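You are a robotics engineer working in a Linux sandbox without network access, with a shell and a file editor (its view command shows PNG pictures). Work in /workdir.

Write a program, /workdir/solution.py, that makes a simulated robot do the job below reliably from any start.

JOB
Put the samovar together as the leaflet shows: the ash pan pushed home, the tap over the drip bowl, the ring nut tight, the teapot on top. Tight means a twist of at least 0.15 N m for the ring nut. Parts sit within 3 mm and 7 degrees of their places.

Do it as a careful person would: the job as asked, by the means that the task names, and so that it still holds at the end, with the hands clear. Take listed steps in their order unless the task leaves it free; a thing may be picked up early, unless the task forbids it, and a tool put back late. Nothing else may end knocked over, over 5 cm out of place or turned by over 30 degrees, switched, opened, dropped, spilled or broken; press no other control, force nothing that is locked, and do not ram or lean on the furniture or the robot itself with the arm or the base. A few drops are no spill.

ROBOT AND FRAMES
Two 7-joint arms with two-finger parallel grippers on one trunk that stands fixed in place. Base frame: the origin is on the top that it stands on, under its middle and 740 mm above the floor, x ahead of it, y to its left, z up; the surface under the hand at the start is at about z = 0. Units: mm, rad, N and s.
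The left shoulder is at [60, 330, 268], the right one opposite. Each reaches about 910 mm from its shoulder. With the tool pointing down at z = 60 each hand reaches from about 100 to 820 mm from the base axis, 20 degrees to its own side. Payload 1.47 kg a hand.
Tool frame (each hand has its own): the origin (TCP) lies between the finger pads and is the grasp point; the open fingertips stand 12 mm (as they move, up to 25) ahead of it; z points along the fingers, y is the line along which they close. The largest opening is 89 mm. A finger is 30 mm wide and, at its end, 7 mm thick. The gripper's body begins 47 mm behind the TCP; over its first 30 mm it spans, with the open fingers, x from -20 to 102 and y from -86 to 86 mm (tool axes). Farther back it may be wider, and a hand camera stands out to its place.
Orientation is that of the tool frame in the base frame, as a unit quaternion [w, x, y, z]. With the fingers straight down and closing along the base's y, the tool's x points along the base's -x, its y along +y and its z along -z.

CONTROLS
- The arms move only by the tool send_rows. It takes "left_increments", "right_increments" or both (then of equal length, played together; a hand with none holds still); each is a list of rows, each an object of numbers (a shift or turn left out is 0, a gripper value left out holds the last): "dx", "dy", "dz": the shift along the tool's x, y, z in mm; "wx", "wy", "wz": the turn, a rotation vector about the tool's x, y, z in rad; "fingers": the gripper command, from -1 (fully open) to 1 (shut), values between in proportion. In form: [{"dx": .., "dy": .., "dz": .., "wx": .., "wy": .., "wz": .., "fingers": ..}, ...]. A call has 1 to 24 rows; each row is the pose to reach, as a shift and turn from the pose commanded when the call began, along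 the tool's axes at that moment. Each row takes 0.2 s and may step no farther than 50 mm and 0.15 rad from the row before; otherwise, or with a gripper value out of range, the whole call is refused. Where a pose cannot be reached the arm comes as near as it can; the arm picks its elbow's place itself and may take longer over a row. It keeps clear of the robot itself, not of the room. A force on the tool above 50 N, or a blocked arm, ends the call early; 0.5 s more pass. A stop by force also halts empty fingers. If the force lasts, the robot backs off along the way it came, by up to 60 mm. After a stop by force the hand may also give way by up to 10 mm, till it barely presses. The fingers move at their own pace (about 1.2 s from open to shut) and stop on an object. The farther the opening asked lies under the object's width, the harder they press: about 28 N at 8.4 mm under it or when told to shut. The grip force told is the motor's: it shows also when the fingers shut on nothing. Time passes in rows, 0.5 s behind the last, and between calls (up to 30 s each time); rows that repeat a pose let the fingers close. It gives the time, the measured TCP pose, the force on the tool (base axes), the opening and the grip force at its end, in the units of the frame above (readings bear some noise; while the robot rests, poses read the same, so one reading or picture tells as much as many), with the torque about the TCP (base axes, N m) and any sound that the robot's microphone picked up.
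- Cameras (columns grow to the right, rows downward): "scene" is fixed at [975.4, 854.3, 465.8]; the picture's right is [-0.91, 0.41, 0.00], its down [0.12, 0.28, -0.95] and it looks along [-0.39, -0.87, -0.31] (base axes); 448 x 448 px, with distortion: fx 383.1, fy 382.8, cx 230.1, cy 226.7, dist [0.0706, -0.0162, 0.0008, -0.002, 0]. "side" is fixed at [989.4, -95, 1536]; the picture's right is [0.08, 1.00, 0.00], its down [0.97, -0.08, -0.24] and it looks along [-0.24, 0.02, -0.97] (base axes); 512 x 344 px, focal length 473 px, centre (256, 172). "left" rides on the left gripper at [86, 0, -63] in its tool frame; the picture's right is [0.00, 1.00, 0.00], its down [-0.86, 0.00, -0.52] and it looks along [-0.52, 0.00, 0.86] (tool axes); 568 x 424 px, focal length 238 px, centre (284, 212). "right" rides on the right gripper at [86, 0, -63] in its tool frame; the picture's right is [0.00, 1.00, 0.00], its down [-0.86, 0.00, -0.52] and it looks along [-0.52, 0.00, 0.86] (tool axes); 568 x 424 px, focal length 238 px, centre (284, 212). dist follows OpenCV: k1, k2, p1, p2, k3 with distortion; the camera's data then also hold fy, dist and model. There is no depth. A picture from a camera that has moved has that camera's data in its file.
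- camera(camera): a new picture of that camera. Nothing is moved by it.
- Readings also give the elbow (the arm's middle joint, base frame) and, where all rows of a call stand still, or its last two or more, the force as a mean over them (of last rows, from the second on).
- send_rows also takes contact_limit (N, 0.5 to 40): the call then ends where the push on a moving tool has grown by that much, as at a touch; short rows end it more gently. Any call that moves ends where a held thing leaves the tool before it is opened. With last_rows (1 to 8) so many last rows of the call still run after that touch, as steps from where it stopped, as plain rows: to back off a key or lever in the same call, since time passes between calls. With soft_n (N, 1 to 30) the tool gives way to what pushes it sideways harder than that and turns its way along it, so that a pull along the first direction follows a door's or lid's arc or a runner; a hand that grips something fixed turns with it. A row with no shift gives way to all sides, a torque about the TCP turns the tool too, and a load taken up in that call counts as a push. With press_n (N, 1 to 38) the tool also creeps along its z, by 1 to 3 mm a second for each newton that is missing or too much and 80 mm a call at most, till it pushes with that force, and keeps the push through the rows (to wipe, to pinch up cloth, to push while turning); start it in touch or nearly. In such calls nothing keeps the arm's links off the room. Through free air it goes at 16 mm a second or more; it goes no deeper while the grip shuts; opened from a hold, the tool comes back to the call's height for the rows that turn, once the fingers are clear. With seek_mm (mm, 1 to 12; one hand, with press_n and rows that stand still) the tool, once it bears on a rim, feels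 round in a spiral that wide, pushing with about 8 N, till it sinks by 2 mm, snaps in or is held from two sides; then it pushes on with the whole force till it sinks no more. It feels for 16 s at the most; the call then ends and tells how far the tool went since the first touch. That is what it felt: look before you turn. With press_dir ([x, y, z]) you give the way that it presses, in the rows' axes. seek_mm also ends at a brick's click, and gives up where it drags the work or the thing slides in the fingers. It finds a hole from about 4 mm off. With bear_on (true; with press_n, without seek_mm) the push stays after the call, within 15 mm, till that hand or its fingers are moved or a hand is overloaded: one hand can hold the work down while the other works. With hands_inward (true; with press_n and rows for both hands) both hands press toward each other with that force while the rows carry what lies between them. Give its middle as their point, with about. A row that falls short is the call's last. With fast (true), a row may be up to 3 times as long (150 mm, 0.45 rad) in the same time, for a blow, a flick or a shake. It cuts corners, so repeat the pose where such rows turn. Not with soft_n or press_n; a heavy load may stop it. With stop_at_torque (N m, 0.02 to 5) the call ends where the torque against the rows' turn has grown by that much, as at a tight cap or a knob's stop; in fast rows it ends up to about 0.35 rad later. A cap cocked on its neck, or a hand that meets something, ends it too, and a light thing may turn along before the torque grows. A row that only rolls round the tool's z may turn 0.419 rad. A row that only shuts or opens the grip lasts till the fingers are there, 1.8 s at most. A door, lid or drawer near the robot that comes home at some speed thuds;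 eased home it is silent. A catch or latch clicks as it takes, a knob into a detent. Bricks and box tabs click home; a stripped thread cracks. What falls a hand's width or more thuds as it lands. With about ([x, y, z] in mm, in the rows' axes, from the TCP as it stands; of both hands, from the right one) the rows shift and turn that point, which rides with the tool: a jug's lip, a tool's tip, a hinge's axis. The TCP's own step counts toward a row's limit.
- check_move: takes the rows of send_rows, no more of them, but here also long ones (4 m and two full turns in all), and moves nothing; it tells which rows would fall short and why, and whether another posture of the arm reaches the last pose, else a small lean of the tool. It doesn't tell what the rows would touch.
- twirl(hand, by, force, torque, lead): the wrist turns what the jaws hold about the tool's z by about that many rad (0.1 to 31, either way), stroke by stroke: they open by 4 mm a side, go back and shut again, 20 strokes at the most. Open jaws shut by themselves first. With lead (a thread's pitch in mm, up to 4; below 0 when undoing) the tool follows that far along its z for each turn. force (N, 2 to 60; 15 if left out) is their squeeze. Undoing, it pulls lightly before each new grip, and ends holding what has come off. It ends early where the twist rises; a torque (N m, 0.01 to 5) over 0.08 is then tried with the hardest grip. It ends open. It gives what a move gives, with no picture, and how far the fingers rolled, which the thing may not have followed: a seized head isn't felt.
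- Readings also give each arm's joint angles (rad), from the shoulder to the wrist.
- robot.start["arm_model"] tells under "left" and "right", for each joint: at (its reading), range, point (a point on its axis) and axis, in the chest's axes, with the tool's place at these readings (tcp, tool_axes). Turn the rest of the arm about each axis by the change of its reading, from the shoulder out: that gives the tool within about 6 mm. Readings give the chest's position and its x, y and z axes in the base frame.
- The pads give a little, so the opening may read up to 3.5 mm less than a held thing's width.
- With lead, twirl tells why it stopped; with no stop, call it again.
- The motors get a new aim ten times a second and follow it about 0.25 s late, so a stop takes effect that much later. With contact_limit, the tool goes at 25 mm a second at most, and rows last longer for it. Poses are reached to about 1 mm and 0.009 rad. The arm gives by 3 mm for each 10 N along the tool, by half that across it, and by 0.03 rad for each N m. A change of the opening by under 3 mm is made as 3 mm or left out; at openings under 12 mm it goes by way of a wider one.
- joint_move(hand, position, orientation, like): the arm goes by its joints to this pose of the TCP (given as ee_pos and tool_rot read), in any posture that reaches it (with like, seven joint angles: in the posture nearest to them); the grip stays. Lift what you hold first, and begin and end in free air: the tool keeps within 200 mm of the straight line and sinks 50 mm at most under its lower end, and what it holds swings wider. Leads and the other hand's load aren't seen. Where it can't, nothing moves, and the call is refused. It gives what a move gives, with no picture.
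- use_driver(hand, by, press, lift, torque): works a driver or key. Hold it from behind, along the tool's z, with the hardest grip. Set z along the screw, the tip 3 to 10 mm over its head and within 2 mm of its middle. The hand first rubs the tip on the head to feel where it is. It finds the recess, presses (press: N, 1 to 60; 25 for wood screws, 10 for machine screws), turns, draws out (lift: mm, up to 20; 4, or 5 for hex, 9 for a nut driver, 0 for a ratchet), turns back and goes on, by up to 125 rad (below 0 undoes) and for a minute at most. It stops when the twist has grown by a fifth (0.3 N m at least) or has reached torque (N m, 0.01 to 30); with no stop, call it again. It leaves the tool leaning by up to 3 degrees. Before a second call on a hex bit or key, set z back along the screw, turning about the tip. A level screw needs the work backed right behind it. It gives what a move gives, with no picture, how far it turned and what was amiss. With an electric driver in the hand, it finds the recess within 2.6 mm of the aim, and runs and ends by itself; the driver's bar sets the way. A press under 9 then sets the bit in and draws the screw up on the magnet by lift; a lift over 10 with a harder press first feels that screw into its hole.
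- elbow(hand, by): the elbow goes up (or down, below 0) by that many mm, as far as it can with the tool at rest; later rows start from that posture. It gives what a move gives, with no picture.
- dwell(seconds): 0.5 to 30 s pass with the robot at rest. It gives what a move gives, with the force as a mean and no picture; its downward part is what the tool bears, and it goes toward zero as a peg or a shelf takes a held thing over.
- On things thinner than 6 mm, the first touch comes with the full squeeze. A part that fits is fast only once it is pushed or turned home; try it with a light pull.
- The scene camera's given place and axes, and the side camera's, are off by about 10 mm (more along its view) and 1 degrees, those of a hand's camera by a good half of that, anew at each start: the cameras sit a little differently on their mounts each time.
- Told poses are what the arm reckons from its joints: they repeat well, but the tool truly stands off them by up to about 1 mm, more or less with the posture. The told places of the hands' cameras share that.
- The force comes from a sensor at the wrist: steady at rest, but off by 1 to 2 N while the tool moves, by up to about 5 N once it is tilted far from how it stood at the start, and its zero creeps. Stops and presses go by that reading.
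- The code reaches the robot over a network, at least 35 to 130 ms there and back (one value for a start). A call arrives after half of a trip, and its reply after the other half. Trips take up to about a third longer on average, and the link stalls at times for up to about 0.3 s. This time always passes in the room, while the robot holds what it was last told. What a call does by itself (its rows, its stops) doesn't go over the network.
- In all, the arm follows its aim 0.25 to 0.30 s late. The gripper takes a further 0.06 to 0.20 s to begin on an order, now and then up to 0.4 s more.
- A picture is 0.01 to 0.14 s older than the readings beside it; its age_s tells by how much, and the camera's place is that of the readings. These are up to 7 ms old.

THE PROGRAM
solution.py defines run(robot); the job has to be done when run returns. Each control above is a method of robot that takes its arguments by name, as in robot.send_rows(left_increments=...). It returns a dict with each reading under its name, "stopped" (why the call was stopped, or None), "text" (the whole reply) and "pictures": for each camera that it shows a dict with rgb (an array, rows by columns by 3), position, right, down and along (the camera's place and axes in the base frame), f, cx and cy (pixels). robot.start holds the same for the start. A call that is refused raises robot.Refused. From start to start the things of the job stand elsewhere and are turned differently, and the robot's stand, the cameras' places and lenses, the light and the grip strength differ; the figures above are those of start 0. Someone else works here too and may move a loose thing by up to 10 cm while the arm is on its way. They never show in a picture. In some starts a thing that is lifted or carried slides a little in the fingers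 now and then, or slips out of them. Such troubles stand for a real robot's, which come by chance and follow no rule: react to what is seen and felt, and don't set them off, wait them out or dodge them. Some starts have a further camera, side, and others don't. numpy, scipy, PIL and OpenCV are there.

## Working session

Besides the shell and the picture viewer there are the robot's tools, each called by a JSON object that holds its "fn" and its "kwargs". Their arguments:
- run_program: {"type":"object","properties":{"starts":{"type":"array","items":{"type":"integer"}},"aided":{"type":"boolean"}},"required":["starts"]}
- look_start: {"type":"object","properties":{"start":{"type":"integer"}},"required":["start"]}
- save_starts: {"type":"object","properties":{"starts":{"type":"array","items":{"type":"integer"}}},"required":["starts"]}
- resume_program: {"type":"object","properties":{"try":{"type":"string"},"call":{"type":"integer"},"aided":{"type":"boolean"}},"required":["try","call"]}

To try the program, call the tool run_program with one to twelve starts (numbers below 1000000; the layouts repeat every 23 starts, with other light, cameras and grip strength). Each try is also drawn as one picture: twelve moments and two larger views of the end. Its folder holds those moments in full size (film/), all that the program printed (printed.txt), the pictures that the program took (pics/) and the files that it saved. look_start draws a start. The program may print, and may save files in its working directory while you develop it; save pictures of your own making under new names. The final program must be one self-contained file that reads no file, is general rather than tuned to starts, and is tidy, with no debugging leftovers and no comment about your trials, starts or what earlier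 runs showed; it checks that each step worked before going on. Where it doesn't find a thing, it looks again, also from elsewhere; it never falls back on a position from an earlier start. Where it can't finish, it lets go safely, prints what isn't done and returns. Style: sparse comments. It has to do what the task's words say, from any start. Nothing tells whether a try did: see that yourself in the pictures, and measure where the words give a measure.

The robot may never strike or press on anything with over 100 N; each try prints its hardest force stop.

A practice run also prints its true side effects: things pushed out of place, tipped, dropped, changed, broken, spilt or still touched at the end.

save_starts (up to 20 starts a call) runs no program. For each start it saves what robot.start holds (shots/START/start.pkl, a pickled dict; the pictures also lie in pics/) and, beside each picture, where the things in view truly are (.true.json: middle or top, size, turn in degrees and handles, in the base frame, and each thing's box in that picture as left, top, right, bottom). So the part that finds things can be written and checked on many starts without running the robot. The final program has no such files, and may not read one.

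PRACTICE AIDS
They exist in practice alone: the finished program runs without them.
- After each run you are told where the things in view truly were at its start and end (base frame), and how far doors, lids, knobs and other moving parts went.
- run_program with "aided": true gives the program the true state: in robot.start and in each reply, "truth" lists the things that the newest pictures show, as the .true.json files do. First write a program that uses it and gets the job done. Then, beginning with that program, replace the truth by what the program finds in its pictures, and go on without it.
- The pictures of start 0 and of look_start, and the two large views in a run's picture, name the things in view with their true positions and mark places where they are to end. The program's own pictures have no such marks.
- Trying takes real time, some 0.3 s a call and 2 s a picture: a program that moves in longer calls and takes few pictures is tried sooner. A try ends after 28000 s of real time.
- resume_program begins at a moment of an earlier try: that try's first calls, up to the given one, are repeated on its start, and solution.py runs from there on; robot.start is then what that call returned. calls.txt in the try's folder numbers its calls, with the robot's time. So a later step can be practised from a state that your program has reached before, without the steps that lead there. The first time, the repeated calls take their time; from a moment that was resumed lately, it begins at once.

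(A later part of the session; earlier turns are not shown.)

```bash
cd /workdir; cat src/f_plan.py
```

```text
# ---------------------------------------------------------------- planning

ROOMY = 35.
BACK = 70
APPROACH = 0, 15, 32, 50, BACK
HOVER = 22
SAG = 3.5


def carried(T, balls):
    return np.einsum('nab,kb->nka', T[:, :3, :3], balls[:, :3]) + T[:, None, :3, 3]


def backed(T, distance):
    return shifted(T, -distance * T[..., :3, 2])


def raised(T, height):
    return shifted(T, height * UP)


def standoff(entry, gap):
    """The offset that stands off the start of a way in by that gap."""
    return entry + gap * (UP + unit(entry * [1, 1, 0]))


def strain(q):
    """How near postures come to stretched, singular or limited ones."""
    return (6 * (1 - q[..., 3]).clip(0) + .25 * abs(q[..., 4]) + 5 * (.4 - abs(q[..., 5])).clip(0)
            + .05 * abs(q[..., 6]) + 4 * (abs(q[..., 6]) - 2.45).clip(0))


def clearance(p, r, thing):
    """How far each set of balls keeps from the thing."""
    local, far = apply(inv(thing.pose), p), ROOMY + thing.margin
    near, gap = within(local, thing.shape.bounds, r + far), np.full(p.shape[:2], far)
    if near.any():
        radii = np.broadcast_to(r, near.shape)[near]
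        gap[near] = thing.shape.distance(local[near], radii + far) - radii
    return gap.min(1)


def shortest_path(cost):
    """The nodes from 0 to 1; none if there is no way."""
    length, previous = dijkstra(cost, indices=1, return_predecessors=True)
    path = [0] if np.isfinite(length[0]) else []
    while path and path[-1] != 1:
        path.append(previous[path[-1]])
    return path


class Planner:
    """Chooses grips, viewpoints and paths that keep clear of everything whose pose is known."""

    def __init__(self, hands, things):
        self.hands, self.things, self.ignored = hands, things, []

    def known(self, *but):
        return [t for t in self.things if t.pose is not None and t not in (*but, *self.ignored)]

    def room(self, hand, q, width, things, target=None, load=None):
        """For each posture its spare room to the other arm, the table, postures found blocked and each thing."""
        T, grip, links = hand.arm.pose(q), gripper_balls(width), hand.arm.balls(q)
        p, r = np.concatenate([links, carried(T, grip)], 1), np.r_[hand.arm.radii, grip[:, 3]]
        other = self.hands[hand is self.hands[0]]
        p2 = np.r_[other.arm.balls(other.q)[0], apply(other.pose, [(20, 0, -70), (0, 0, -20)])]
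        gaps = [(norm(p[:, r > 15, None] - p2, axis=3) - r[r > 15, None] - np.r_[other.arm.radii, 95, 65])
                .min((1, 2)) - 20, (p[..., 2] - r - np.where(r > 15, 24, 0)).min(1)]
        gaps += [norm(links - stuck, axis=2).max(1) - 25 for stuck in hand.blocked]
        if load:
            p, r = np.concatenate([p, carried(T @ hand.held, load.balls)], 1), np.r_[r, load.balls[:, 3]]
        gaps += [clearance(p, r, t) - (-1 if t is target else 1 if t.placed else t.margin) for t in things]
        return np.array(gaps).T.clip(None, ROOMY)

    def rate(self, hand, legs, target=None):
        """Costs of alternative ways through legs of (poses, width, things); also the postures at the first leg."""
        first, ok = hand.arm.solve(legs[0][0])
        live = np.flatnonzero(ok)
        q, worst = first[live], np.zeros(len(live))
        for T, width, things in legs:
            if len(live):
                step, ok = hand.arm.solve(T[live], q)
                gaps = self.room(hand, step, width, things, target)
                ok &= (abs(step - q).max(1) < 1.2) & (gaps.min(1) > (-SAG if hand.load else 0))
                worst = np.maximum(worst, strain(step) + (6 / (gaps.clip(0) + 3) - 6 / (ROOMY + 3)).sum(1))
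                live, q, worst = live[ok], step[ok], worst[ok]
        cost = np.full(len(first), np.inf)
        cost[live] = worst
        return cost, first

    def rate_takes(self, hand, part, T):
        legs = [(backed(T, d), part.opening, self.known()) for d in APPROACH]
        return self.rate(hand, legs + [(raised(T, z), part.width, self.known(part)) for z in (25, 60)], part)[0]

    def rate_puts(self, hand, part, T, entry):
        things = self.known(part)
        legs = [(backed(T, d), part.width + 10, things) for d in (0, 20, 45, BACK)]
        legs += [(shifted(T, t * entry), part.width, things) for t in np.arange(1, 0, -25 / (norm(entry) + 1))[::-1]]
        return self.rate(hand, legs + [(shifted(T, standoff(entry, HOVER)), part.width, things)])[0]

    def takes(self, hand, part):
        """Tool poses (turn, grip) that take the part where it lies, and their costs."""
        turned = np.concatenate([part.twins(part.pose @ upright((0, 0, 0), a), part.spins) for a in part.play])
        T = turned[:, None] @ part.grips
        cost = self.rate_takes(hand, part, T.reshape(-1, 4, 4)).reshape(T.shape[:2])
        for R in part.tried:
            cost += .7 * ((T[..., :3, :3] * R).sum((2, 3)) > 2.8)
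        return T, cost + part.awkwardness() + 8 * abs(part.play).repeat(part.spins)[:, None]

    def puts(self, hand, part, place, entry, grips):
        """The part's poses at `place` (twin), and the costs (twin, grip) of putting it there."""
        twins = part.twins(place, part.spins)
        T = twins[:, None] @ grips
        cost = self.rate_puts(hand, part, T.reshape(-1, 4, 4), entry).reshape(T.shape[:2])
        swept = np.concatenate([carried(shifted(twins, d), part.balls) for d in (0, entry, standoff(entry, HOVER))], 1)
        for thing in self.known(part) if entry.any() else ():
            if thing.on and not thing.placed:
                cost[clearance(swept, 2, thing) < 1] = np.inf
        return twins, cost

    def hauls(self, hand, part, place, grips):
        """For each grip the cost of taking a bulky part straight to `place`, as high as it is to be lifted."""
        way = raised(np.array([between(part.pose, place, t) for t in np.linspace(0, 1, 13)]), part.lift)
        things, swept = self.known(part), carried(np.r_[raised(way, 10), [raised(place, 30)] if part.lift else way[:0]], part.balls)
        if min(clearance(swept, 2, thing).min() for thing in things) < 6:
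            return np.inf
        return self.rate(hand, [(T @ grips, part.width, things) for T in way])[0]

    def can_take(self, part):
        return any(np.isfinite(self.takes(hand, part)[1]).any() for hand in self.hands)

    def can_put(self, part):
        return any(np.isfinite(self.puts(hand, part, *part.lead_in(), part.grips)[1]).any() for hand in self.hands)

    def transfer(self, part, place, entry, takes=None):
        """The best (hand, tool pose, grip) that takes the part so that it can be put at `place`, or None."""
        best, least = None, np.inf
        for hand, (T, cost) in zip(self.hands, takes or [self.takes(hand, part) for hand in self.hands]):
            usable = np.isfinite(cost).any(0)
            if usable.any():
                cost = cost[:, usable] + self.puts(hand, part, place, entry, part.grips[usable])[1].min(0)
                if part.bulky and np.isfinite(cost.min()):
                    cost += self.hauls(hand, part, place, part.grips[usable])
                if cost.min() < least:
                    i, j = np.unravel_index(cost.argmin(), cost.shape)
                    best, least = (hand, T[:, usable][i, j], part.grips[usable][j]), cost.min()
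        return best

    def without(self, things, test):
        self.ignored = things
        passed, self.ignored = test(), []
        return passed

    def blockers(self, test, suspects):
        """The fewest and smallest suspects that have to go for the test to pass; none if that isn't enough."""
        if not self.without(suspects, test):
            return []
        for part in sorted(suspects, key=lambda part: -part.shape.radius):
            rest = [p for p in suspects if p is not part]
            if self.without(rest, test):
                suspects = rest
        return suspects

    def free_spots(self, part, board, shunned):
        """Free poses on the board, the likeliest first: level, or on its side for a part that is held by its foot."""
        cell, corner = 4, board.shape.bounds[0, :2] - 120
        size = (-2 * corner / cell).astype(int)

        def cells(p):
            return tuple(np.moveaxis(((p[..., :2] - corner) / cell).astype(int).clip(0, size - 1), -1, 0))

        back, free = inv(board.pose), np.ones(size, np.uint8)
        for thing in self.known(part, board):
            cv2.fillConvexPoly(free, cv2.convexHull(np.int32(cells(apply(back @ thing.pose, thing.shape.skin))).T
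                                                    [:, ::-1].copy()), 0)
        space = cell * cv2.distanceTransform(free, cv2.DIST_L2, 5)
        tilt, (x, y, top) = tilt_of(part.pose), board.shape.bounds[1] - 3
        stance = resting(part.shape, about_y(tilt * (.44 if tilt > UPTURNED else 1)), 0) if part.footed else np.eye(4)
        yaws = np.arange(0, 360, 30 if part.turns < ROUND or part.footed else 360)
        T = np.array([upright((a, b, top), rad(yaw)) for a in np.arange(-x, x, 20) for b in np.arange(-y, y, 20)
                      for yaw in yaws]) @ stance
        foot = carried(T, part.balls[part.balls[:, 2] < 5])
        T = T[(abs(foot[..., :2]) < [x - 8, y - 8]).all((1, 2))]
        gap = space[cells(carried(T, part.balls))].min(1)
        T, gap = board.pose @ T[gap > 12], gap[gap > 12]
        p = T[:, :2, 3]
        cost = (150 / gap.clip(0, 50) + (200 - norm(p - shunned[:2], axis=1)).clip(0) / 25
                + (norm(p, axis=1) - 620).clip(0) / 40 + norm(p - part.pose[:2, 3], axis=1) / 200)
        while len(T):
            spot = T[cost.argmin()]
            yield spot
            unlike = (norm(T[:, :2, 3] - spot[:2, 3], axis=1) > 50) | (T[:, :2, 1] @ spot[:2, 1] < .8)
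            T, cost = T[unlike], cost[unlike]

    def viewpoint(self, hand, target, distance, part=None, besides=()):
        """The cheapest (cost, posture) for a picture of the target from a direction unlike `besides`."""
        R = np.array([hand_axes(rad(h), rad(p)) for h in range(0, 360, 30) for p in (-12, 3, 18, 45, 60, 72)])
        sight = R @ unit(MOUNT[:3, :3] @ [0, -.15, 1])
        eye = target - distance * sight
        T = np.array([frame(e - r @ MOUNT[:3, 3], r) for e, r in zip(eye, R)])
        q, ok = hand.arm.solve(T)
        cost = strain(q) + .4 * abs(q - hand.q).max(1) + 6 * (sight[:, 2] + .85).clip(0)
        for other in besides:
            cost += 30 * (sight @ unit(target - other) - .78).clip(0)
        for thing in self.known(part):
            back = inv(thing.pose)
            for k in np.flatnonzero(ok):
                spots = target + 20 * ring_points(1, 0, np.arange(5) * 1.26) - 25 * sight[k]
                cost[k] += 5 * thing.shape.hides(apply(back, spots), apply(back, eye[k])).mean()
        ok[ok] = self.room(hand, q[ok], hand.width, self.known()).min(1) > 16
        cost[~ok] = np.inf
        return cost.min(), q[cost.argmin()]

    def route(self, hand, goal):
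        """Postures that lead to the goal by straight moves of the joints, or None."""
        things, (start, end) = self.known(hand.load), hand.arm.pose([hand.q, goal])
        stops, seeds = [], []
        for T, q in (start, hand.q), (end, goal):
            inward = unit((hand.arm.shoulder - T[:3, 3]) * [1, 1, 0])
            ways = [lift * UP + pull * inward for lift, pull in product((70, 150, 250, 360), (0, 90, 200))]
            ways += [lift * UP - back * T[:3, 2] for lift, back in product((0, 100), (60, 130))]
            ways += list(ring_points(65, 25, np.arange(6) * np.pi / 3))
            stops += [shifted(T, way) for way in ways]
            seeds += [q] * len(ways)
        long_way = -2 * np.pi * np.sign(yaw_of(end @ inv(start)))
        for t, height, swing in product((.17, .33, .5, .67, .83), (300, 440), (0, long_way)):
            T = between(start, end, t)
            inward = unit((hand.arm.shoulder - T[:3, 3]) * [1, 1, 0])
            stops.append(frame([*(T[:3, 3] + 70 * inward)[:2], height], about_z(t * swing) @ T[:3, :3]))
            seeds.append(hand.q + t * (goal - hand.q))
        q, ok = hand.arm.solve(stops, np.array(seeds))
        nodes = np.r_[[hand.q, goal, hand.rest], q[ok & (np.array(stops)[:, 2, 3] < 700)]]
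        spare = self.room(hand, nodes, hand.width, things, load=hand.load).min(1)
        for gap, lean in (ROOMY - 1, .4), (15, .4), (7, 1):
            cost = 1 + abs(nodes[:, None] - nodes).max(2) + .1 * norm(nodes[:, None] - nodes, axis=2)
            blocked = np.r_[False, False, spare[2:] < gap]
            cost[blocked], cost[:, blocked] = np.inf, np.inf
            while path := shortest_path(cost):
                for a, b in zip(path, path[1:]):
                    if not self.passable(hand, nodes[a], nodes[b], spare[[a, b]], things, gap, lean):
                        cost[a, b] = cost[b, a] = np.inf
                        break
                else:
                    return nodes[path[1:]]
        return None

    def passable(self, hand, a, b, spare, things, gap, lean):
        t = np.linspace(0, 1, int(25 * abs(b - a).sum() ** .7) + 6)[:, None]
        q = a + t * (b - a)
        T = hand.arm.pose(q)
        p = T[:, :3, 3]
        stray = norm(p - p[0] - t * (p[-1] - p[0]), axis=1).max()
        if stray > 170 or p[:, 2].min() < min(p[[0, -1], 2]) - 35 or p[:, 0].min() < min(230, *p[[0, -1], 0]) - 1:
            return False
        if hand.load:
            tilt = np.arccos((T @ hand.held)[:, 2, 2].clip(-1, 1))
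            if tilt.max() > max(tilt[[0, -1]]) + lean:
                return False
        need = np.min([gap + 0 * t[:, 0], spare[0] - 1 + .25 * norm(p - p[0], axis=1),
                       spare[1] - 1 + .25 * norm(p - p[-1], axis=1)], 0)
        return bool((self.room(hand, q, hand.width, things, load=hand.load).min(1) >= need).all())
```

```bash
cd /workdir; cat src/c_parts.py
```

```text
# ---------------------------------------------------------------- gripper

WIDEST = 88.7
MOUNT = frame([86.35, 0, -63.2], about_y(-.5437) @ about_z(np.pi / 2))


def linkage(width):
    sin = (width / 2 - 8.94) / 55
    return sin, np.sqrt(1 - sin ** 2)


def fingertip(width):
    return 55 * linkage(width)[1] - 30


def gripper_balls(width):
    """The gripper as balls (x, y, z, radius) in the tool frame."""
    (sin, cos), tip = linkage(width), fingertip(width)
    side = [(x, width / 2 + 4, tip - z, 4) for x in (-12, -4, 4, 12) for z in (4, 11, 18)]
    side += [(x, width / 2 + 6.5, tip - z, 6.5) for x in (-10, 0, 10) for z in (26, 36)]
    side += [(x, y + along * sin + out * cos, z + along * cos - out * sin, 9) for x in (-7, 7)
             for y, z, along, out in ((20, -76, 55, 0), (20, -76, 35, 0), (35, -91, 55, 0), (35, -91, 47, 16),
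                                      (35, -91, 28, 14))]
    side += [(0, 10, -67, 21), (0, 31, -67, 21), (0, 22, -95, 31), (0, 16, -125, 37)]
    camera = [(86, 0, -63, 19), (72, 0, -77, 9), (60, 0, -89, 9), (48, 0, -102, 9)]
    return np.r_[side, np.multiply(side, [1, -1, 1, 1]), camera]


def gripper_corners(width):
    """Corner points of the blocks that stand in the hand camera's picture."""
    tip = fingertip(width)
    blocks = [((-15, 18), (0, 8), (-30, 0)), ((-15, 18), (0, 14), (-45, -18)), ((-15, 12), (0, 30), (-70, -42))]
    corners = [np.array(list(product(*block))) + [0, width / 2, tip] for block in blocks]
    body = np.array(list(product((-22, 22), (-55, 55), (-60, -45))), float)
    return corners + [c * [1, -1, 1] for c in corners] + [body]


def pinches(point, depth, width, headings, pitches):
    """Tool poses that take a band of that depth, with the fingers reaching down to `point`."""
    pad = np.array(list(product(np.linspace(-16, 16, 33), [0], fingertip(width) - np.arange(36))))
    poses = []
    for heading, pitch in product(rad(headings), rad(pitches)):
        R = hand_axes(heading, pitch)
        p = pad @ R.T
        low = p[:, 2].min()
        poses.append(frame(np.subtract(point, [*p[p[:, 2] < low + depth, :2].mean(0), low]), R))
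    return poses


# ---------------------------------------------------------------- parts

ROUND = 24
FALLEN, UPTURNED = .9, 1.95
SIDEWAYS = frame(R=[[0, 0, 1], [1, 0, 0], [0, 1, 0]])
PITCHES = (-60, -45, -30, -15, 0, 15, 30, 45, 60)


class Setback(Exception):
    """A step didn't work out."""


def from_foot(point, depth, width, pitches):
    """The hold for a part that stands on its head, with the fingers reaching down to `point`."""
    grips = [G @ frame((0, 0, -10 * (abs(pitch) > 70))) for pitch in pitches
             for G in pinches(np.multiply(point, [-1, 1, -1]), depth, width, [0], [pitch])]
    return [width], frame(R=about_y(np.pi)) @ grips, ROUND, [0]


def by_waist(shape):
    r = norm(shape.skin[:, :2], axis=1)
    reach = min(shape.skin[r > r.max() - .3, 2].mean() + 8, shape.skin[:, 2].max() - 1.5)
    return from_foot((0, 0, reach), 12, 2 * r.max(), (-110, -95, -80, -72, -30, 40, 50, 58, 66, 80, 95))


class Part:
    """A thing on the table. A loose part belongs `at` a point of the part it goes `on`, coming from `entry`."""

    def __init__(self, name, shape, turns=ROUND, on=None, at=(0, 0, 0), entry=(0, 0, 0), grips=(), width=0, lying=None,
                 upturned=None, gape=22, squeeze=16, margin=4, drop=0, play=(0,), push=(5, 6), short=2.5, leeway=2.8,
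                 plain=.5, sight=None, bulky=False, exposed=False, fin=None):
        self.name, self.shape, self.turns, self.bulky, self.exposed = name, shape, turns, bulky, exposed
        self.on, self.at, self.entry = on, np.array(at, float), np.array(entry, float)
        standing = [width], grips, turns, play
        lying = lying or standing
        self.holds = standing, lying, upturned or (by_waist(shape) if on and turns == ROUND else lying)
        self.gape, self.squeeze, self.margin, self.drop = gape, squeeze, margin, drop
        self.push, self.short, self.leeway, self.plain, self.fin = push, short, leeway, plain, fin
        self.sight = shape.centre if sight is None else sight
        self.pose, self.placed, self.lost, self.tried, self.lift = None, False, False, [], 0
        cells = np.unique((shape.skin // (4 + shape.radius / 10)).astype(int), axis=0, return_index=True)[1]
        self.balls = np.c_[shape.skin[cells], np.full(len(cells), 2)]
        self.suit_grips()

    def suit_grips(self, footed=False):
        """Choose the hold for the way it lies: its widths by quarter turns, grips, turns allowed and play."""
        tilt = 0 if self.pose is None else tilt_of(self.pose)
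        self.footed = footed or tilt > UPTURNED
        self.widths, grips, self.spins, play = self.holds[2 if self.footed else int(tilt > FALLEN)]
        self.width, self.grips, self.play = self.widths[0], np.reshape(grips, (-1, 4, 4)), rad(play)
        self.opening = min(self.width + self.gape, WIDEST)

    def awkwardness(self):
        cost = 2.5 * np.arctan2(self.grips[:, 2, 0], -self.grips[:, 2, 2]) ** 2
        # a loop handle wants the whole pad, and the camera a view of the pot
        return 5 * cost + 1.2 * (self.grips[:, 1, 0] > 0) if self.name == 'teapot' else cost

    def twins(self, T, count):
        return np.array([T @ upright((0, 0, 0), 2 * np.pi * k / count) for k in range(count)])

    def centre(self):
        return apply(self.pose, self.shape.centre)

    def lowest(self, T):
        return apply(T, self.shape.skin)[:, 2].min()

    def distance(self, other):
        return norm((self.centre() - other.centre())[:2])

    def home(self):
        guide = self.on
        while guide.turns > 1:
            guide = guide.on
        return upright(apply(self.on.pose, self.at), yaw_of(guide.pose))

    def seated(self):
        """Its place, turned as it is now."""
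        return upright(self.home()[:3, 3], yaw_of(self.pose))

    def nearest_home(self):
        """Its place, turned as little from its present pose as its symmetry allows."""
        if self.turns == ROUND:
            return self.seated()
        return max(self.twins(self.home(), self.turns), key=lambda T: T[:3, 0] @ self.pose[:3, 0])

    def count_placed(self):
        self.pose, self.placed, self.lost = self.seated(), True, False

    def missed(self, how):
        self.placed, self.lost = False, True
        return Setback(f'the {self.name} {how}')

    def lead_in(self):
        """Where the hand lets go of it, and the way from there back to where it is free."""
        home = self.home()
        return raised(home, self.drop), home[:3, :3] @ self.entry - self.drop * UP


def bodies(parts):
    return [(part.shape, part.pose) for part in parts]


def make_base():
    half = [(-54.5, 58), (-51, 66.5), (-42.5, 70), (56, 70), (132, 41), (140, 29.5)]
    grips = [upright((0, 0, 0), a) @ G for a in np.arange(4) * np.pi / 2 for x in (31, 36)
             for G in pinches((x, 0, 26), 18, 78, [0], (-30, -45, -60))]
    return Part('samovar base', Shape(
        brass=[Prism(half + [(x, -y) for x, y in half[::-1]], 0, 7.5), box(-39, 39, -39, 39, 40.5, 44),
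               box(31.5, 35.5, -36, 36, 7.5, 40.5), box(-35.5, -31.5, -36, 36, 7.5, 40.5),
               box(-31.5, 31.5, -36, -33, 7.5, 40.5, False), tube(0, 27, 44, 75, drawn=False),
               tube(0, 35.5, 75, 80), tube(22, 24.5, 7.5, 9.5, x=103.3)],
        copper=[Lathe([(16.5, 80), (19.75, 80), (19.75, 253.7), (16.5, 256.5)])]),
        turns=1, margin=1, sight=(30, 0, 90), bulky=True, width=78, grips=grips)


def make_tank(base):
    bar = [(0, -28.5), (6, -28.5), (8.2, -12), (8.2, 12), (6, 28.5), (0, 28.5)]
    wall = [(22.5, 0), (36, 0), (55, 25), (64, 50), (64, 118), (59.5, 118), (59.5, 50), (52, 26), (37, 9), (22.5, 9)]
    tap = [(0, 9.5), (4.2, 9.5), (5.4, 19.5), (10, 23.7), (10, 47), (7.5, 47), (7.5, 24), (0, 24)]
    stays = [rod((19 * x, 59 * y, 92), (24 * x, 98 * y, 96.5), 3) for x, y in product((-1, 1), repeat=2)]
    grips = [upright((0, 0, 0), a) @ G for a in np.arange(24) * np.pi / 12
             for G in pinches((61.7, 0, 88), 30, 4.5, (90, -90), (30, 45, 60))]
    shape = Shape(steel=[Lathe(wall)], dark=[Lathe(bar, frame([0, y, 96.5]) @ SIDEWAYS) for y in (-98, 98)],
                  brass=[Lathe(tap, frame([100, 0, 0])), rod((58, 0, 33.5), (91, 0, 33.5), 4.8), *stays])
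    shape.material[(shape.material == 'steel') & ((shape.skin * shape.facing)[:, :2].sum(1) > 0)] = 'brass'
    return Part('samovar tank', shape, turns=1, on=base, at=(0, 0, 88), entry=(0, 0, 168), grips=grips, width=9.5,
                gape=16, push=(9, 12), short=10, leeway=3.5,
                fin=(pinches((100, 0, 33), 12, 20, (0, 180), PITCHES[2:-2]), 20, 44))


def make_key(tank):
    head = [(4.5, 27), (11.8, 39.5), (11.8, 42.5), (2.8, 52)]
    edgewise = [frame(R=about_y(-np.pi / 2)) @ G for low in (-4, -2)
                for G in pinches((41, 0, low), 7, 23.6, (0, 180), PITCHES[1:-1])]
    leaning = frame((0, 0, 43), about_y(.11)) @ pinches((0, 0, 0), 8, 6, (90, -90), PITCHES[2:-2])
    return Part('tap key', Shape(
        brass=[Lathe([(0, 0), (5, 0), (5.5, 24), (7.5, 24), (7.5, 27), (0, 27)])],
        dark=[Prism(head + [(-y, z) for y, z in head[::-1]], -3, 3, SIDEWAYS)]),
        turns=2, on=tank, at=(100.3, 0, 23), entry=(0, 0, 24), drop=6, push=(3, 3.5), short=4, exposed=True,
        play=(0, -15, 15, -30, 30, -45, 45), width=6, grips=pinches((0, 0, 39), 11, 6, [90], PITCHES),
        plain=.35, lying=([23.6, 6], edgewise, ROUND, [0]), fin=(leaning, 6, 18))


def make_teapot(crown):
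    body = [(0, 0), (30.8, 0), (30.8, 2), (39.3, 14), (46.5, 31), (43, 46), (34.5, 57), (27.3, 64), (27.3, 66),
            (24, 66), (23.5, 62), (38, 48), (43, 31), (38, 17), (26, 5.5), (0, 5.5)]
    loop = [(0, 40, 50.5), (0, 65, 52), (0, 72, 38), (0, 65, 27), (0, 42, 22)]
    grips = [G for pitch in PITCHES
             for G in pinches((0, 66 + (pitch / 22) ** 2, 22 - abs(pitch) / 5.5), 30, 9, (90, -90), [pitch])]
    return Part('teapot', Shape(china=[
        Lathe(body), rod((0, -42, 25), (0, -60, 40), 7, 5.5), rod((0, -60, 40), (0, -72, 61.5), 5.5, 4),
        *(rod(a, b, 4.5) for a, b in zip(loop, loop[1:]))]),
        turns=1, on=crown, at=(0, 0, 32.5), entry=(0, 0, 7.5), width=9, gape=20, drop=1, short=4, leeway=2,
        grips=grips)


def make_parts():
    """The base and the loose parts in the leaflet's order."""
    base = make_base()
    pan = Part('ash pan', Shape(
        black=[box(-28, 28, -32.5, 33, 0, 24)], brass=[box(-33.5, 33.5, 33, 36, 0, 33.5), box(-5, 5, 36, 58, 3, 6)],
        dark=[Lathe([(0, 7), (7.3, 7), (7.3, 27.5), (5, 30), (0, 30)], frame([0, 58.5, 0]))]),
        turns=1, on=base, at=(0, 3.3, 7.5), entry=(0, 65.5, 0), width=14.5, gape=20, push=(2.5, 6),
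        grips=pinches((0, 66, 10), 18, 14.5, (90, -90), (-22, -15, -9, -4, 4, 9, 15, 30))
        + pinches((0, 58.5, 10), 18, 14.5, np.r_[45:136:15, -135:-44:15], PITCHES))
    bowl = Part('drip bowl', Shape(copper=[Lathe(
        [(0, 0), (20.5, 0), (20.5, 4.5), (27, 14), (28.9, 32), (25.9, 32), (25.4, 14), (17.3, 4), (0, 4)])]),
        on=base, at=(103.7, 0, 7.5), entry=(0, 0, 3), width=57, exposed=True,
        grips=pinches((0, 0, 16), 16, 57, [0], PITCHES))
    ring = Part('sealing ring', Shape(rubber=[tube(21.3, 30, 0, 8)]), on=base, at=(0, 0, 80), entry=(0, 0, 176),
                width=60, squeeze=6, drop=135, short=10, grips=pinches((0, 0, 1), 7, 60, [0], PITCHES))
    tank = make_tank(base)
    key = make_key(tank)
    knob = [(0, 10), (7.2, 10), (7.2, 28), (5.5, 29.5), (0, 29.5)]
    lid = Part('tank lid', Shape(
        brass=[Lathe([(57, 0), (59, 0), (59, 5.5), (65, 5.5), (65, 8), (34, 18), (30, 22), (21.5, 22), (21.5, 17),
                      (57, 5)])], dark=[Lathe(knob, frame([0, y, 0])) for y in (-52, 52)]),
        turns=2, on=tank, at=(0, 0, 112.5), entry=(0, 0, 50), width=14.4, gape=14, short=4,
        grips=pinches((0, 52, 19), 10, 14.4, (0, 180), PITCHES),
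        upturned=from_foot((0, 41.5, 25), 8, 46, (-50, -40, -30, -22, 30, 40, 50)))
    nut = Part('ring nut', Shape(copper=[tube(20.8, 27.8, 0, 18)]), on=base, at=(0, 0, 222), entry=(0, 0, 34),
               width=55.5, short=16, grips=pinches((0, 0, 5), 13, 55.5, [0], PITCHES))
    crown = Part('crown', Shape(brass=[Lathe(
        [(22.2, 0), (24.8, 0), (24.8, 21), (37, 32.5), (37.8, 40), (35, 40), (33.3, 32.5), (24.3, 32.5), (22.2, 24)])]),
        on=base, at=(0, 0, 240), entry=(0, 0, 16), width=75.5, short=6,
        grips=pinches((0, 0, 24), 16, 75.5, [0], PITCHES))
    teapot = make_teapot(crown)
    infuser = Part('infuser', Shape(steel=[Lathe(
        [(0, 0), (19.5, 0), (22, 36), (27, 36), (27, 46), (22.5, 46), (18.8, 1.5), (0, 1.5)])]),
        on=teapot, at=(0, 0, 30.5), entry=(0, 0, 36), width=54, short=6, plain=.38,
        grips=pinches((0, 0, 37), 9, 54, [0], PITCHES))
    cap = Part('teapot lid', Shape(
        china=[Lathe([(0, 0), (20, 0), (20, 7), (26.8, 7), (26.8, 10), (18, 17), (5, 23), (0, 23)])],
        brass=[Lathe([(0, 23), (3, 23), (3, 25), (7, 30), (7, 37), (1.5, 43), (0, 43)])]),
        on=infuser, at=(0, 0, 39.5), entry=(0, 0, 7), width=14, short=4.5, plain=.25,
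        grips=pinches((0, 0, 25), 12, 14, [0], PITCHES))
    return base, [pan, bowl, ring, tank, key, lid, nut, crown, teapot, infuser, cap]


def make_leaflet():
    """Two panels at an angle, with ribs between them; it is taken by its face, at either open end."""
    edgewise, corners = upright((0, 0, 0), -np.pi / 2) @ SIDEWAYS, np.array([(-96, 0), (96, 0), (-55, 265)])
    panels = [(-96, 0), (96, 0), (93.7, 4), (-96, 4)], [(96, 0), (-55, 265), (-58.5, 263), (91.4, 0)]
    face = frame((94, 0, 0), about_y(rad(-30)))
    grips = [face @ frame((0, 0, 78), turn(np.array([-end * np.pi / 2, 0, 0]))) @ G for end in (1, -1)
             for G in pinches((0, 0, 178), 30, 4, (90, -90), (-15, 0, 15))]
    shape = Shape(25, china=[Prism(panel, -210, 210, edgewise) for panel in panels]
                  + [Prism(corners * .97 + [0, 3], -160, 160, edgewise, drawn=False)])
    return Part('leaflet', shape, turns=1, margin=12, grips=grips, width=4, gape=30, bulky=True)


def make_fixtures():
    board = Part('board', Shape(25, wood=[box(-165, 165, -430, 430, 0, 12)]), turns=2, margin=0)
    stand = Part('key stand', Shape(wood=[tube(5.5, 12, 0, 16)]), at=(108, -222, 12))
    return board, make_leaflet(), stand
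```

```bash
cd /workdir; cat src/e_find.py
```

```text
# ---------------------------------------------------------------- searching

DIRECTIONS = 8
GRID = 3.5
BYTE = 250


class TopView:
    """A view turned to look straight down, as layers of edge directions and colours; rows run along x."""
    half = 230

    def __init__(self, view):
        self.eye, self.focal = view.eye, view.focal
        slope = np.arange(-self.half, self.half + 1) / view.focal
        rays = np.stack([*np.meshgrid(slope, slope, indexing='ij'), np.full((len(slope),) * 2, -1)], -1)
        rgb, shown = view.colours(view.eye + 100 * rays), view.shows(view.eye + 100 * rays)
        weight = np.float32(shown * (1 - norm(rays[..., :2], axis=2) / slope[-1]).clip(0, .5))
        tensor, tone = edge_tensor(rgb, shown), tones(rgb)

        def packed(layer, levelled):
            return np.int8(np.round(BYTE * weight * (layer - levelled * blur(layer, 14))))

        self.weight = np.int8(BYTE * weight)
        self.layers = {name: packed(likeness(tone, name), .3) for name in COLOURS}
        for k in range(DIRECTIONS):
            a = np.pi * k / DIRECTIONS
            edge = edginess(contrast(tensor, np.float32([np.cos(a), -np.sin(a)])))
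            self.layers[k] = packed(blur(cv2.dilate(edge, np.ones((3, 3))), .7), .8)

    def read(self, layer, point, xs, ys):
        scale = self.focal / max(self.eye[2] - point[2], 1)
        i, j = (((along + point[k] - self.eye[k]) * scale + self.half + .5).astype(int).clip(0, 2 * self.half)
                for k, along in enumerate((xs, ys)))
        return layer[i][:, j]


def thinned(items, count):
    return np.random.default_rng(0).permutation(len(items))[:count]


def marks(shape, T):
    """Points of the shape seen from above, each with the layer it should show in and its weight."""
    eye = apply(inv(T), apply(T, shape.centre) + 500 * UP)
    p, tangent, weight = shape.outline(eye, max(2, shape.radius / 10))
    tangent = tangent @ T[:3, :3].T
    k = np.round(np.arctan2(tangent[:, 1], tangent[:, 0]) / np.pi * DIRECTIONS).astype(int) % DIRECTIONS
    edges = thinned(p, 60)
    top = np.flatnonzero(shape.facing @ T[2, :3] > .3)
    top = top[~shape.hides(shape.skin[top] + .5 * shape.facing[top], eye)]
    top = top[thinned(top, 20)]
    return ([(apply(T, p[i]), k[i], weight[i] / weight[edges].sum()) for i in edges]
            + [(apply(T, shape.skin[i]), shape.material[i], .4 / len(top)) for i in top])


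def scan(shape, stances, tops, area):
    """Slide each stance over the area (x from, x to, y from, y to); yields the poses that stand out, best first."""
    xs, ys = np.arange(*area[:2], GRID), np.arange(*area[2:], GRID)
    best, which = np.zeros((len(xs), len(ys))), np.zeros((len(xs), len(ys)), int)
    for n, T in enumerate(stances):
        score, seen, spots = 0 * best, 0 * best + .4 * BYTE, marks(shape, T)
        for top in tops:
            near = tuple(slice(*np.searchsorted(along, top.eye[k] + np.array([-1, 1]) * (top.eye[2] + shape.radius)))
                         for k, along in enumerate((xs, ys)))
            x, y = xs[near[0]], ys[near[1]]
            score[near] += sum(np.float32(w) * top.read(top.layers[key], p, x, y) for p, key, w in spots)
            seen[near] += np.mean([top.read(top.weight, p, x, y) for p, *_ in spots[::8]], 0)
        which[score / seen > best] = n
        best = np.maximum(best, score / seen)
    while best.max() > 0:
        i, j = np.unravel_index(best.argmax(), best.shape)
        yield best[i, j], shifted(stances[which[i, j]], [xs[i], ys[j], 0])
        best[np.hypot(xs[:, None] - xs[i], ys - ys[j]) < 8 + shape.radius / 4] = 0


def resting(shape, R, floor):
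    """The shape turned by R, with its middle over the origin and its lowest point on the floor."""
    return frame([*-(R @ shape.centre)[:2], floor - (shape.skin @ R[2]).min()], R)


def rests(part):
    """The turns in which a part that has fallen over stays lying, the steadiest first."""
    hull, middle, found = ConvexHull(part.shape.skin).equations, part.shape.skin.mean(0), [-UP]
    height = -hull @ [*middle, 1]
    outside = ((middle + height[:, None] * hull[:, :3]) @ hull[:, :3].T + hull[:, 3]).max(1)
    for k in np.argsort(outside + height / 1000)[:(outside < part.shape.radius / 150).sum()]:
        if (part.twins(np.eye(4), part.turns)[:, :3, :3] @ hull[k, :3] @ np.transpose(found)).max() < .94:
            found.append(hull[k, :3])
    return [about_y(np.arccos(-down[2])) @ about_z(-np.arctan2(down[1], down[0])) for down in found[1:]]


def stances(part, fallen=False):
    """Groups of ways in which a part may stand on the board or lean over its edge; or else lie."""
    if fallen:
        return [[resting(part.shape, about_z(a) @ R, 12) for a in np.arange(20) * np.pi / 10] for R in rests(part)]
    yaws = [about_z(a) for a in np.arange(0, 2 * np.pi / part.turns, np.pi / 12)]
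    leans = [turn(ring_points(.45, 0, k * np.pi / 2)) for k in range(4 * (part.turns == ROUND))]
    return [[resting(part.shape, R, 12) for R in yaws] + [resting(part.shape, R, 0) for R in leans]]


def variants(part, T, board):
    """The ways a part may stand on, beside or over the board's edge, or turned round, with its top where T has it."""
    if tilt_of(T) > FALLEN:
        c, nods = apply(T, part.shape.centre), .2 * np.r_[np.eye(3), -np.eye(3)]
        return ([T @ upright((0, 0, 0), k * np.pi / 4) for k in range(1, 8 // part.turns)]
                + [frame(c, turn(nod)) @ frame(-c) @ T for nod in nods])
    shape, middle = part.shape, apply(inv(board.pose) @ T, part.shape.centre)[:2]
    outside = abs(middle) - board.shape.bounds[1, :2]
    k = outside.argmax()
    hinge, top = np.cross(UP, board.pose[:3, k] * np.sign(middle[k])), [*shape.centre[:2], shape.bounds[1, 2]]
    inner, outer = outside[k] < -.6 * shape.radius, outside[k] > .8 * shape.radius
    ways = [(0, 12)] if inner else [(0, 0)] if outer else [(0, 12), (0, 0), (.25, 0), (.55, 0)]
    ways = [resting(shape, turn(lean * hinge) @ about_z(yaw_of(T)), floor) for lean, floor in ways]
    ways = [shifted(W, (apply(T, top) - apply(W, top)) * [1, 1, 0]) for W in ways]
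    return ways + [W @ upright((0, 0, 0), np.pi) for W in ways if part.turns == 1]


def overlaps(part, T, other):
    """Whether the part at T would be in, over or under the other thing."""
    p = apply(inv(other.pose) @ T, part.balls[:, :3])
    eyes = apply(inv(other.pose), apply(T, part.shape.centre) + [2000 * UP, -2000 * UP])
    return np.mean(other.shape.hides(p, eyes[0]) | other.shape.hides(p, eyes[1])) > .3


def nearest_views(views, p, count):
    seeing = [view for view in views if view.shows(p + 15 * np.r_[np.eye(3), -np.eye(3)]).all()]
    return sorted(seeing, key=lambda view: norm((view.eye - p) * [1, 1, .5]))[:count]


def colour_match(shape, T, views):
    found = [0]
    for view in views:
        eye = apply(inv(T), view.eye)
        k = np.flatnonzero((unit(eye - shape.skin) * shape.facing).sum(1) > .4)
        k = k[thinned(k, 150)]
        k = k[~shape.hides(shape.skin[k] + .5 * shape.facing[k], eye) & view.shows(apply(T, shape.skin[k]))]
        tone = tones(view.colours(apply(T, shape.skin[k]))) if len(k) else []
        found += [likeness(t, material) for t, material in zip(tone, shape.material[k])]
    return np.mean(found)


def shared_out(parts, found):
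    """For each part one of its (rating, pose) pairs, such that no place is given twice and the sum is greatest."""
    places, offers = [], {}
    for i, part in enumerate(parts):
        for rating, T in sorted(found[i], key=lambda offer: offer[0]):
            p = apply(T, part.shape.centre)
            j = next((j for j, place in enumerate(places) if norm(place - p) < 28), len(places))
            places += [p] * (j == len(places))
            offers[i, j] = rating, T
    table = np.zeros((len(parts), len(parts) + len(places)))
    for key, (rating, _) in offers.items():
        table[key] = rating
    return [offers.get(key, (0, None)) for key in zip(*linear_sum_assignment(table, maximize=True))]


def like_spots(views):
    """For spots that two views show alike: the numbers of the views (2, n) and the sight lines in them (2, n, 3)."""
    features, found = [view.features() for view in views], [((0, 1), (UP, UP))]
    for i, j in combinations(range(len(views)), 2):
        (rays_i, looks_i), (rays_j, looks_j) = features[i], features[j]
        if 90 < norm(views[i].eye - views[j].eye) < 500 and min(len(rays_i), len(rays_j)) > 5:
            pairs = cv2.BFMatcher(crossCheck=True).match(looks_i, looks_j)
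            found += [((i, j), (rays_i[m.queryIdx], rays_j[m.trainIdx])) for m in pairs]
    return [np.swapaxes(column, 0, 1) for column in zip(*found)]


def crossings(cameras, numbers, rays):
    """Where pairs of sight lines pass each other, by how much and how far from the camera; and whether they cross."""
    (a, b), (r, s) = cameras[numbers, :3, 3], (cameras[numbers, :3, :3] @ rays[..., None])[..., 0]
    n = np.cross(r, s)
    reach = (np.cross(b - a, s) * n).sum(1) / ((n * n).sum(1) + 1e-9)
    return a + reach[:, None] * r, (unit(n) * (b - a)).sum(1), reach, (norm(n, axis=1) > .2) & (reach > 150)


def matched_points(views):
    points, miss, _, cross = crossings(np.array([inv(view.back) for view in views]), *like_spots(views))
    return points[cross & (abs(miss) < 3)]


def sloping_sheets(points):
    """The points and the upward normal of each sloping plane over the table, the fullest first."""
    points = points[(abs(points - [450, 0, 155]) < [450, 800, 125]).all(1)]
    points = points[np.unique(points // 8, axis=0, return_index=True)[1]]
    while len(points) > 15:
        a, b, c = points[np.random.default_rng(0).integers(len(points), size=(3, 6000))]
        on = [(abs((points - p) @ n) < 4) & (norm(points - p, axis=1) < 330) & (.35 < abs(n[2]) < .85)
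              for p, n in zip(a, unit(np.cross(b - a, c - a)))]
        on = max(on, key=np.sum)
        if on.sum() < 10:
            return
        n = np.linalg.svd(points[on] - points[on].mean(0), full_matrices=False)[2][2]
        yield points[on], n * np.sign(n[2])
        points = points[~on]


def leaflet_poses(shape, points, normal):
    """Poses, standing or on its back, that put the leaflet's face into the plane of the points."""
    standing = normal[2] < .6
    R = about_z(np.arctan2(normal[1], normal[0]) + (0 if standing else np.pi))
    R = R @ about_y(np.arccos(normal[2]) * (1 if standing else -1) - rad(60))
    lateral, slope = R[:, 1], np.cross(normal, R[:, 1])
    middle = points.mean(0) + lateral * np.mean(np.percentile((points - points.mean(0)) @ lateral, [2, 98]))
    T = frame(middle - R @ [20, 0, 132], R)
    T = shifted(T, slope / slope[2] * ((0 if standing else 6) - apply(T, shape.skin)[:, 2].min() + 5))
    return [shifted(T, d * lateral) for d in range(-90, 91, 18)]
```

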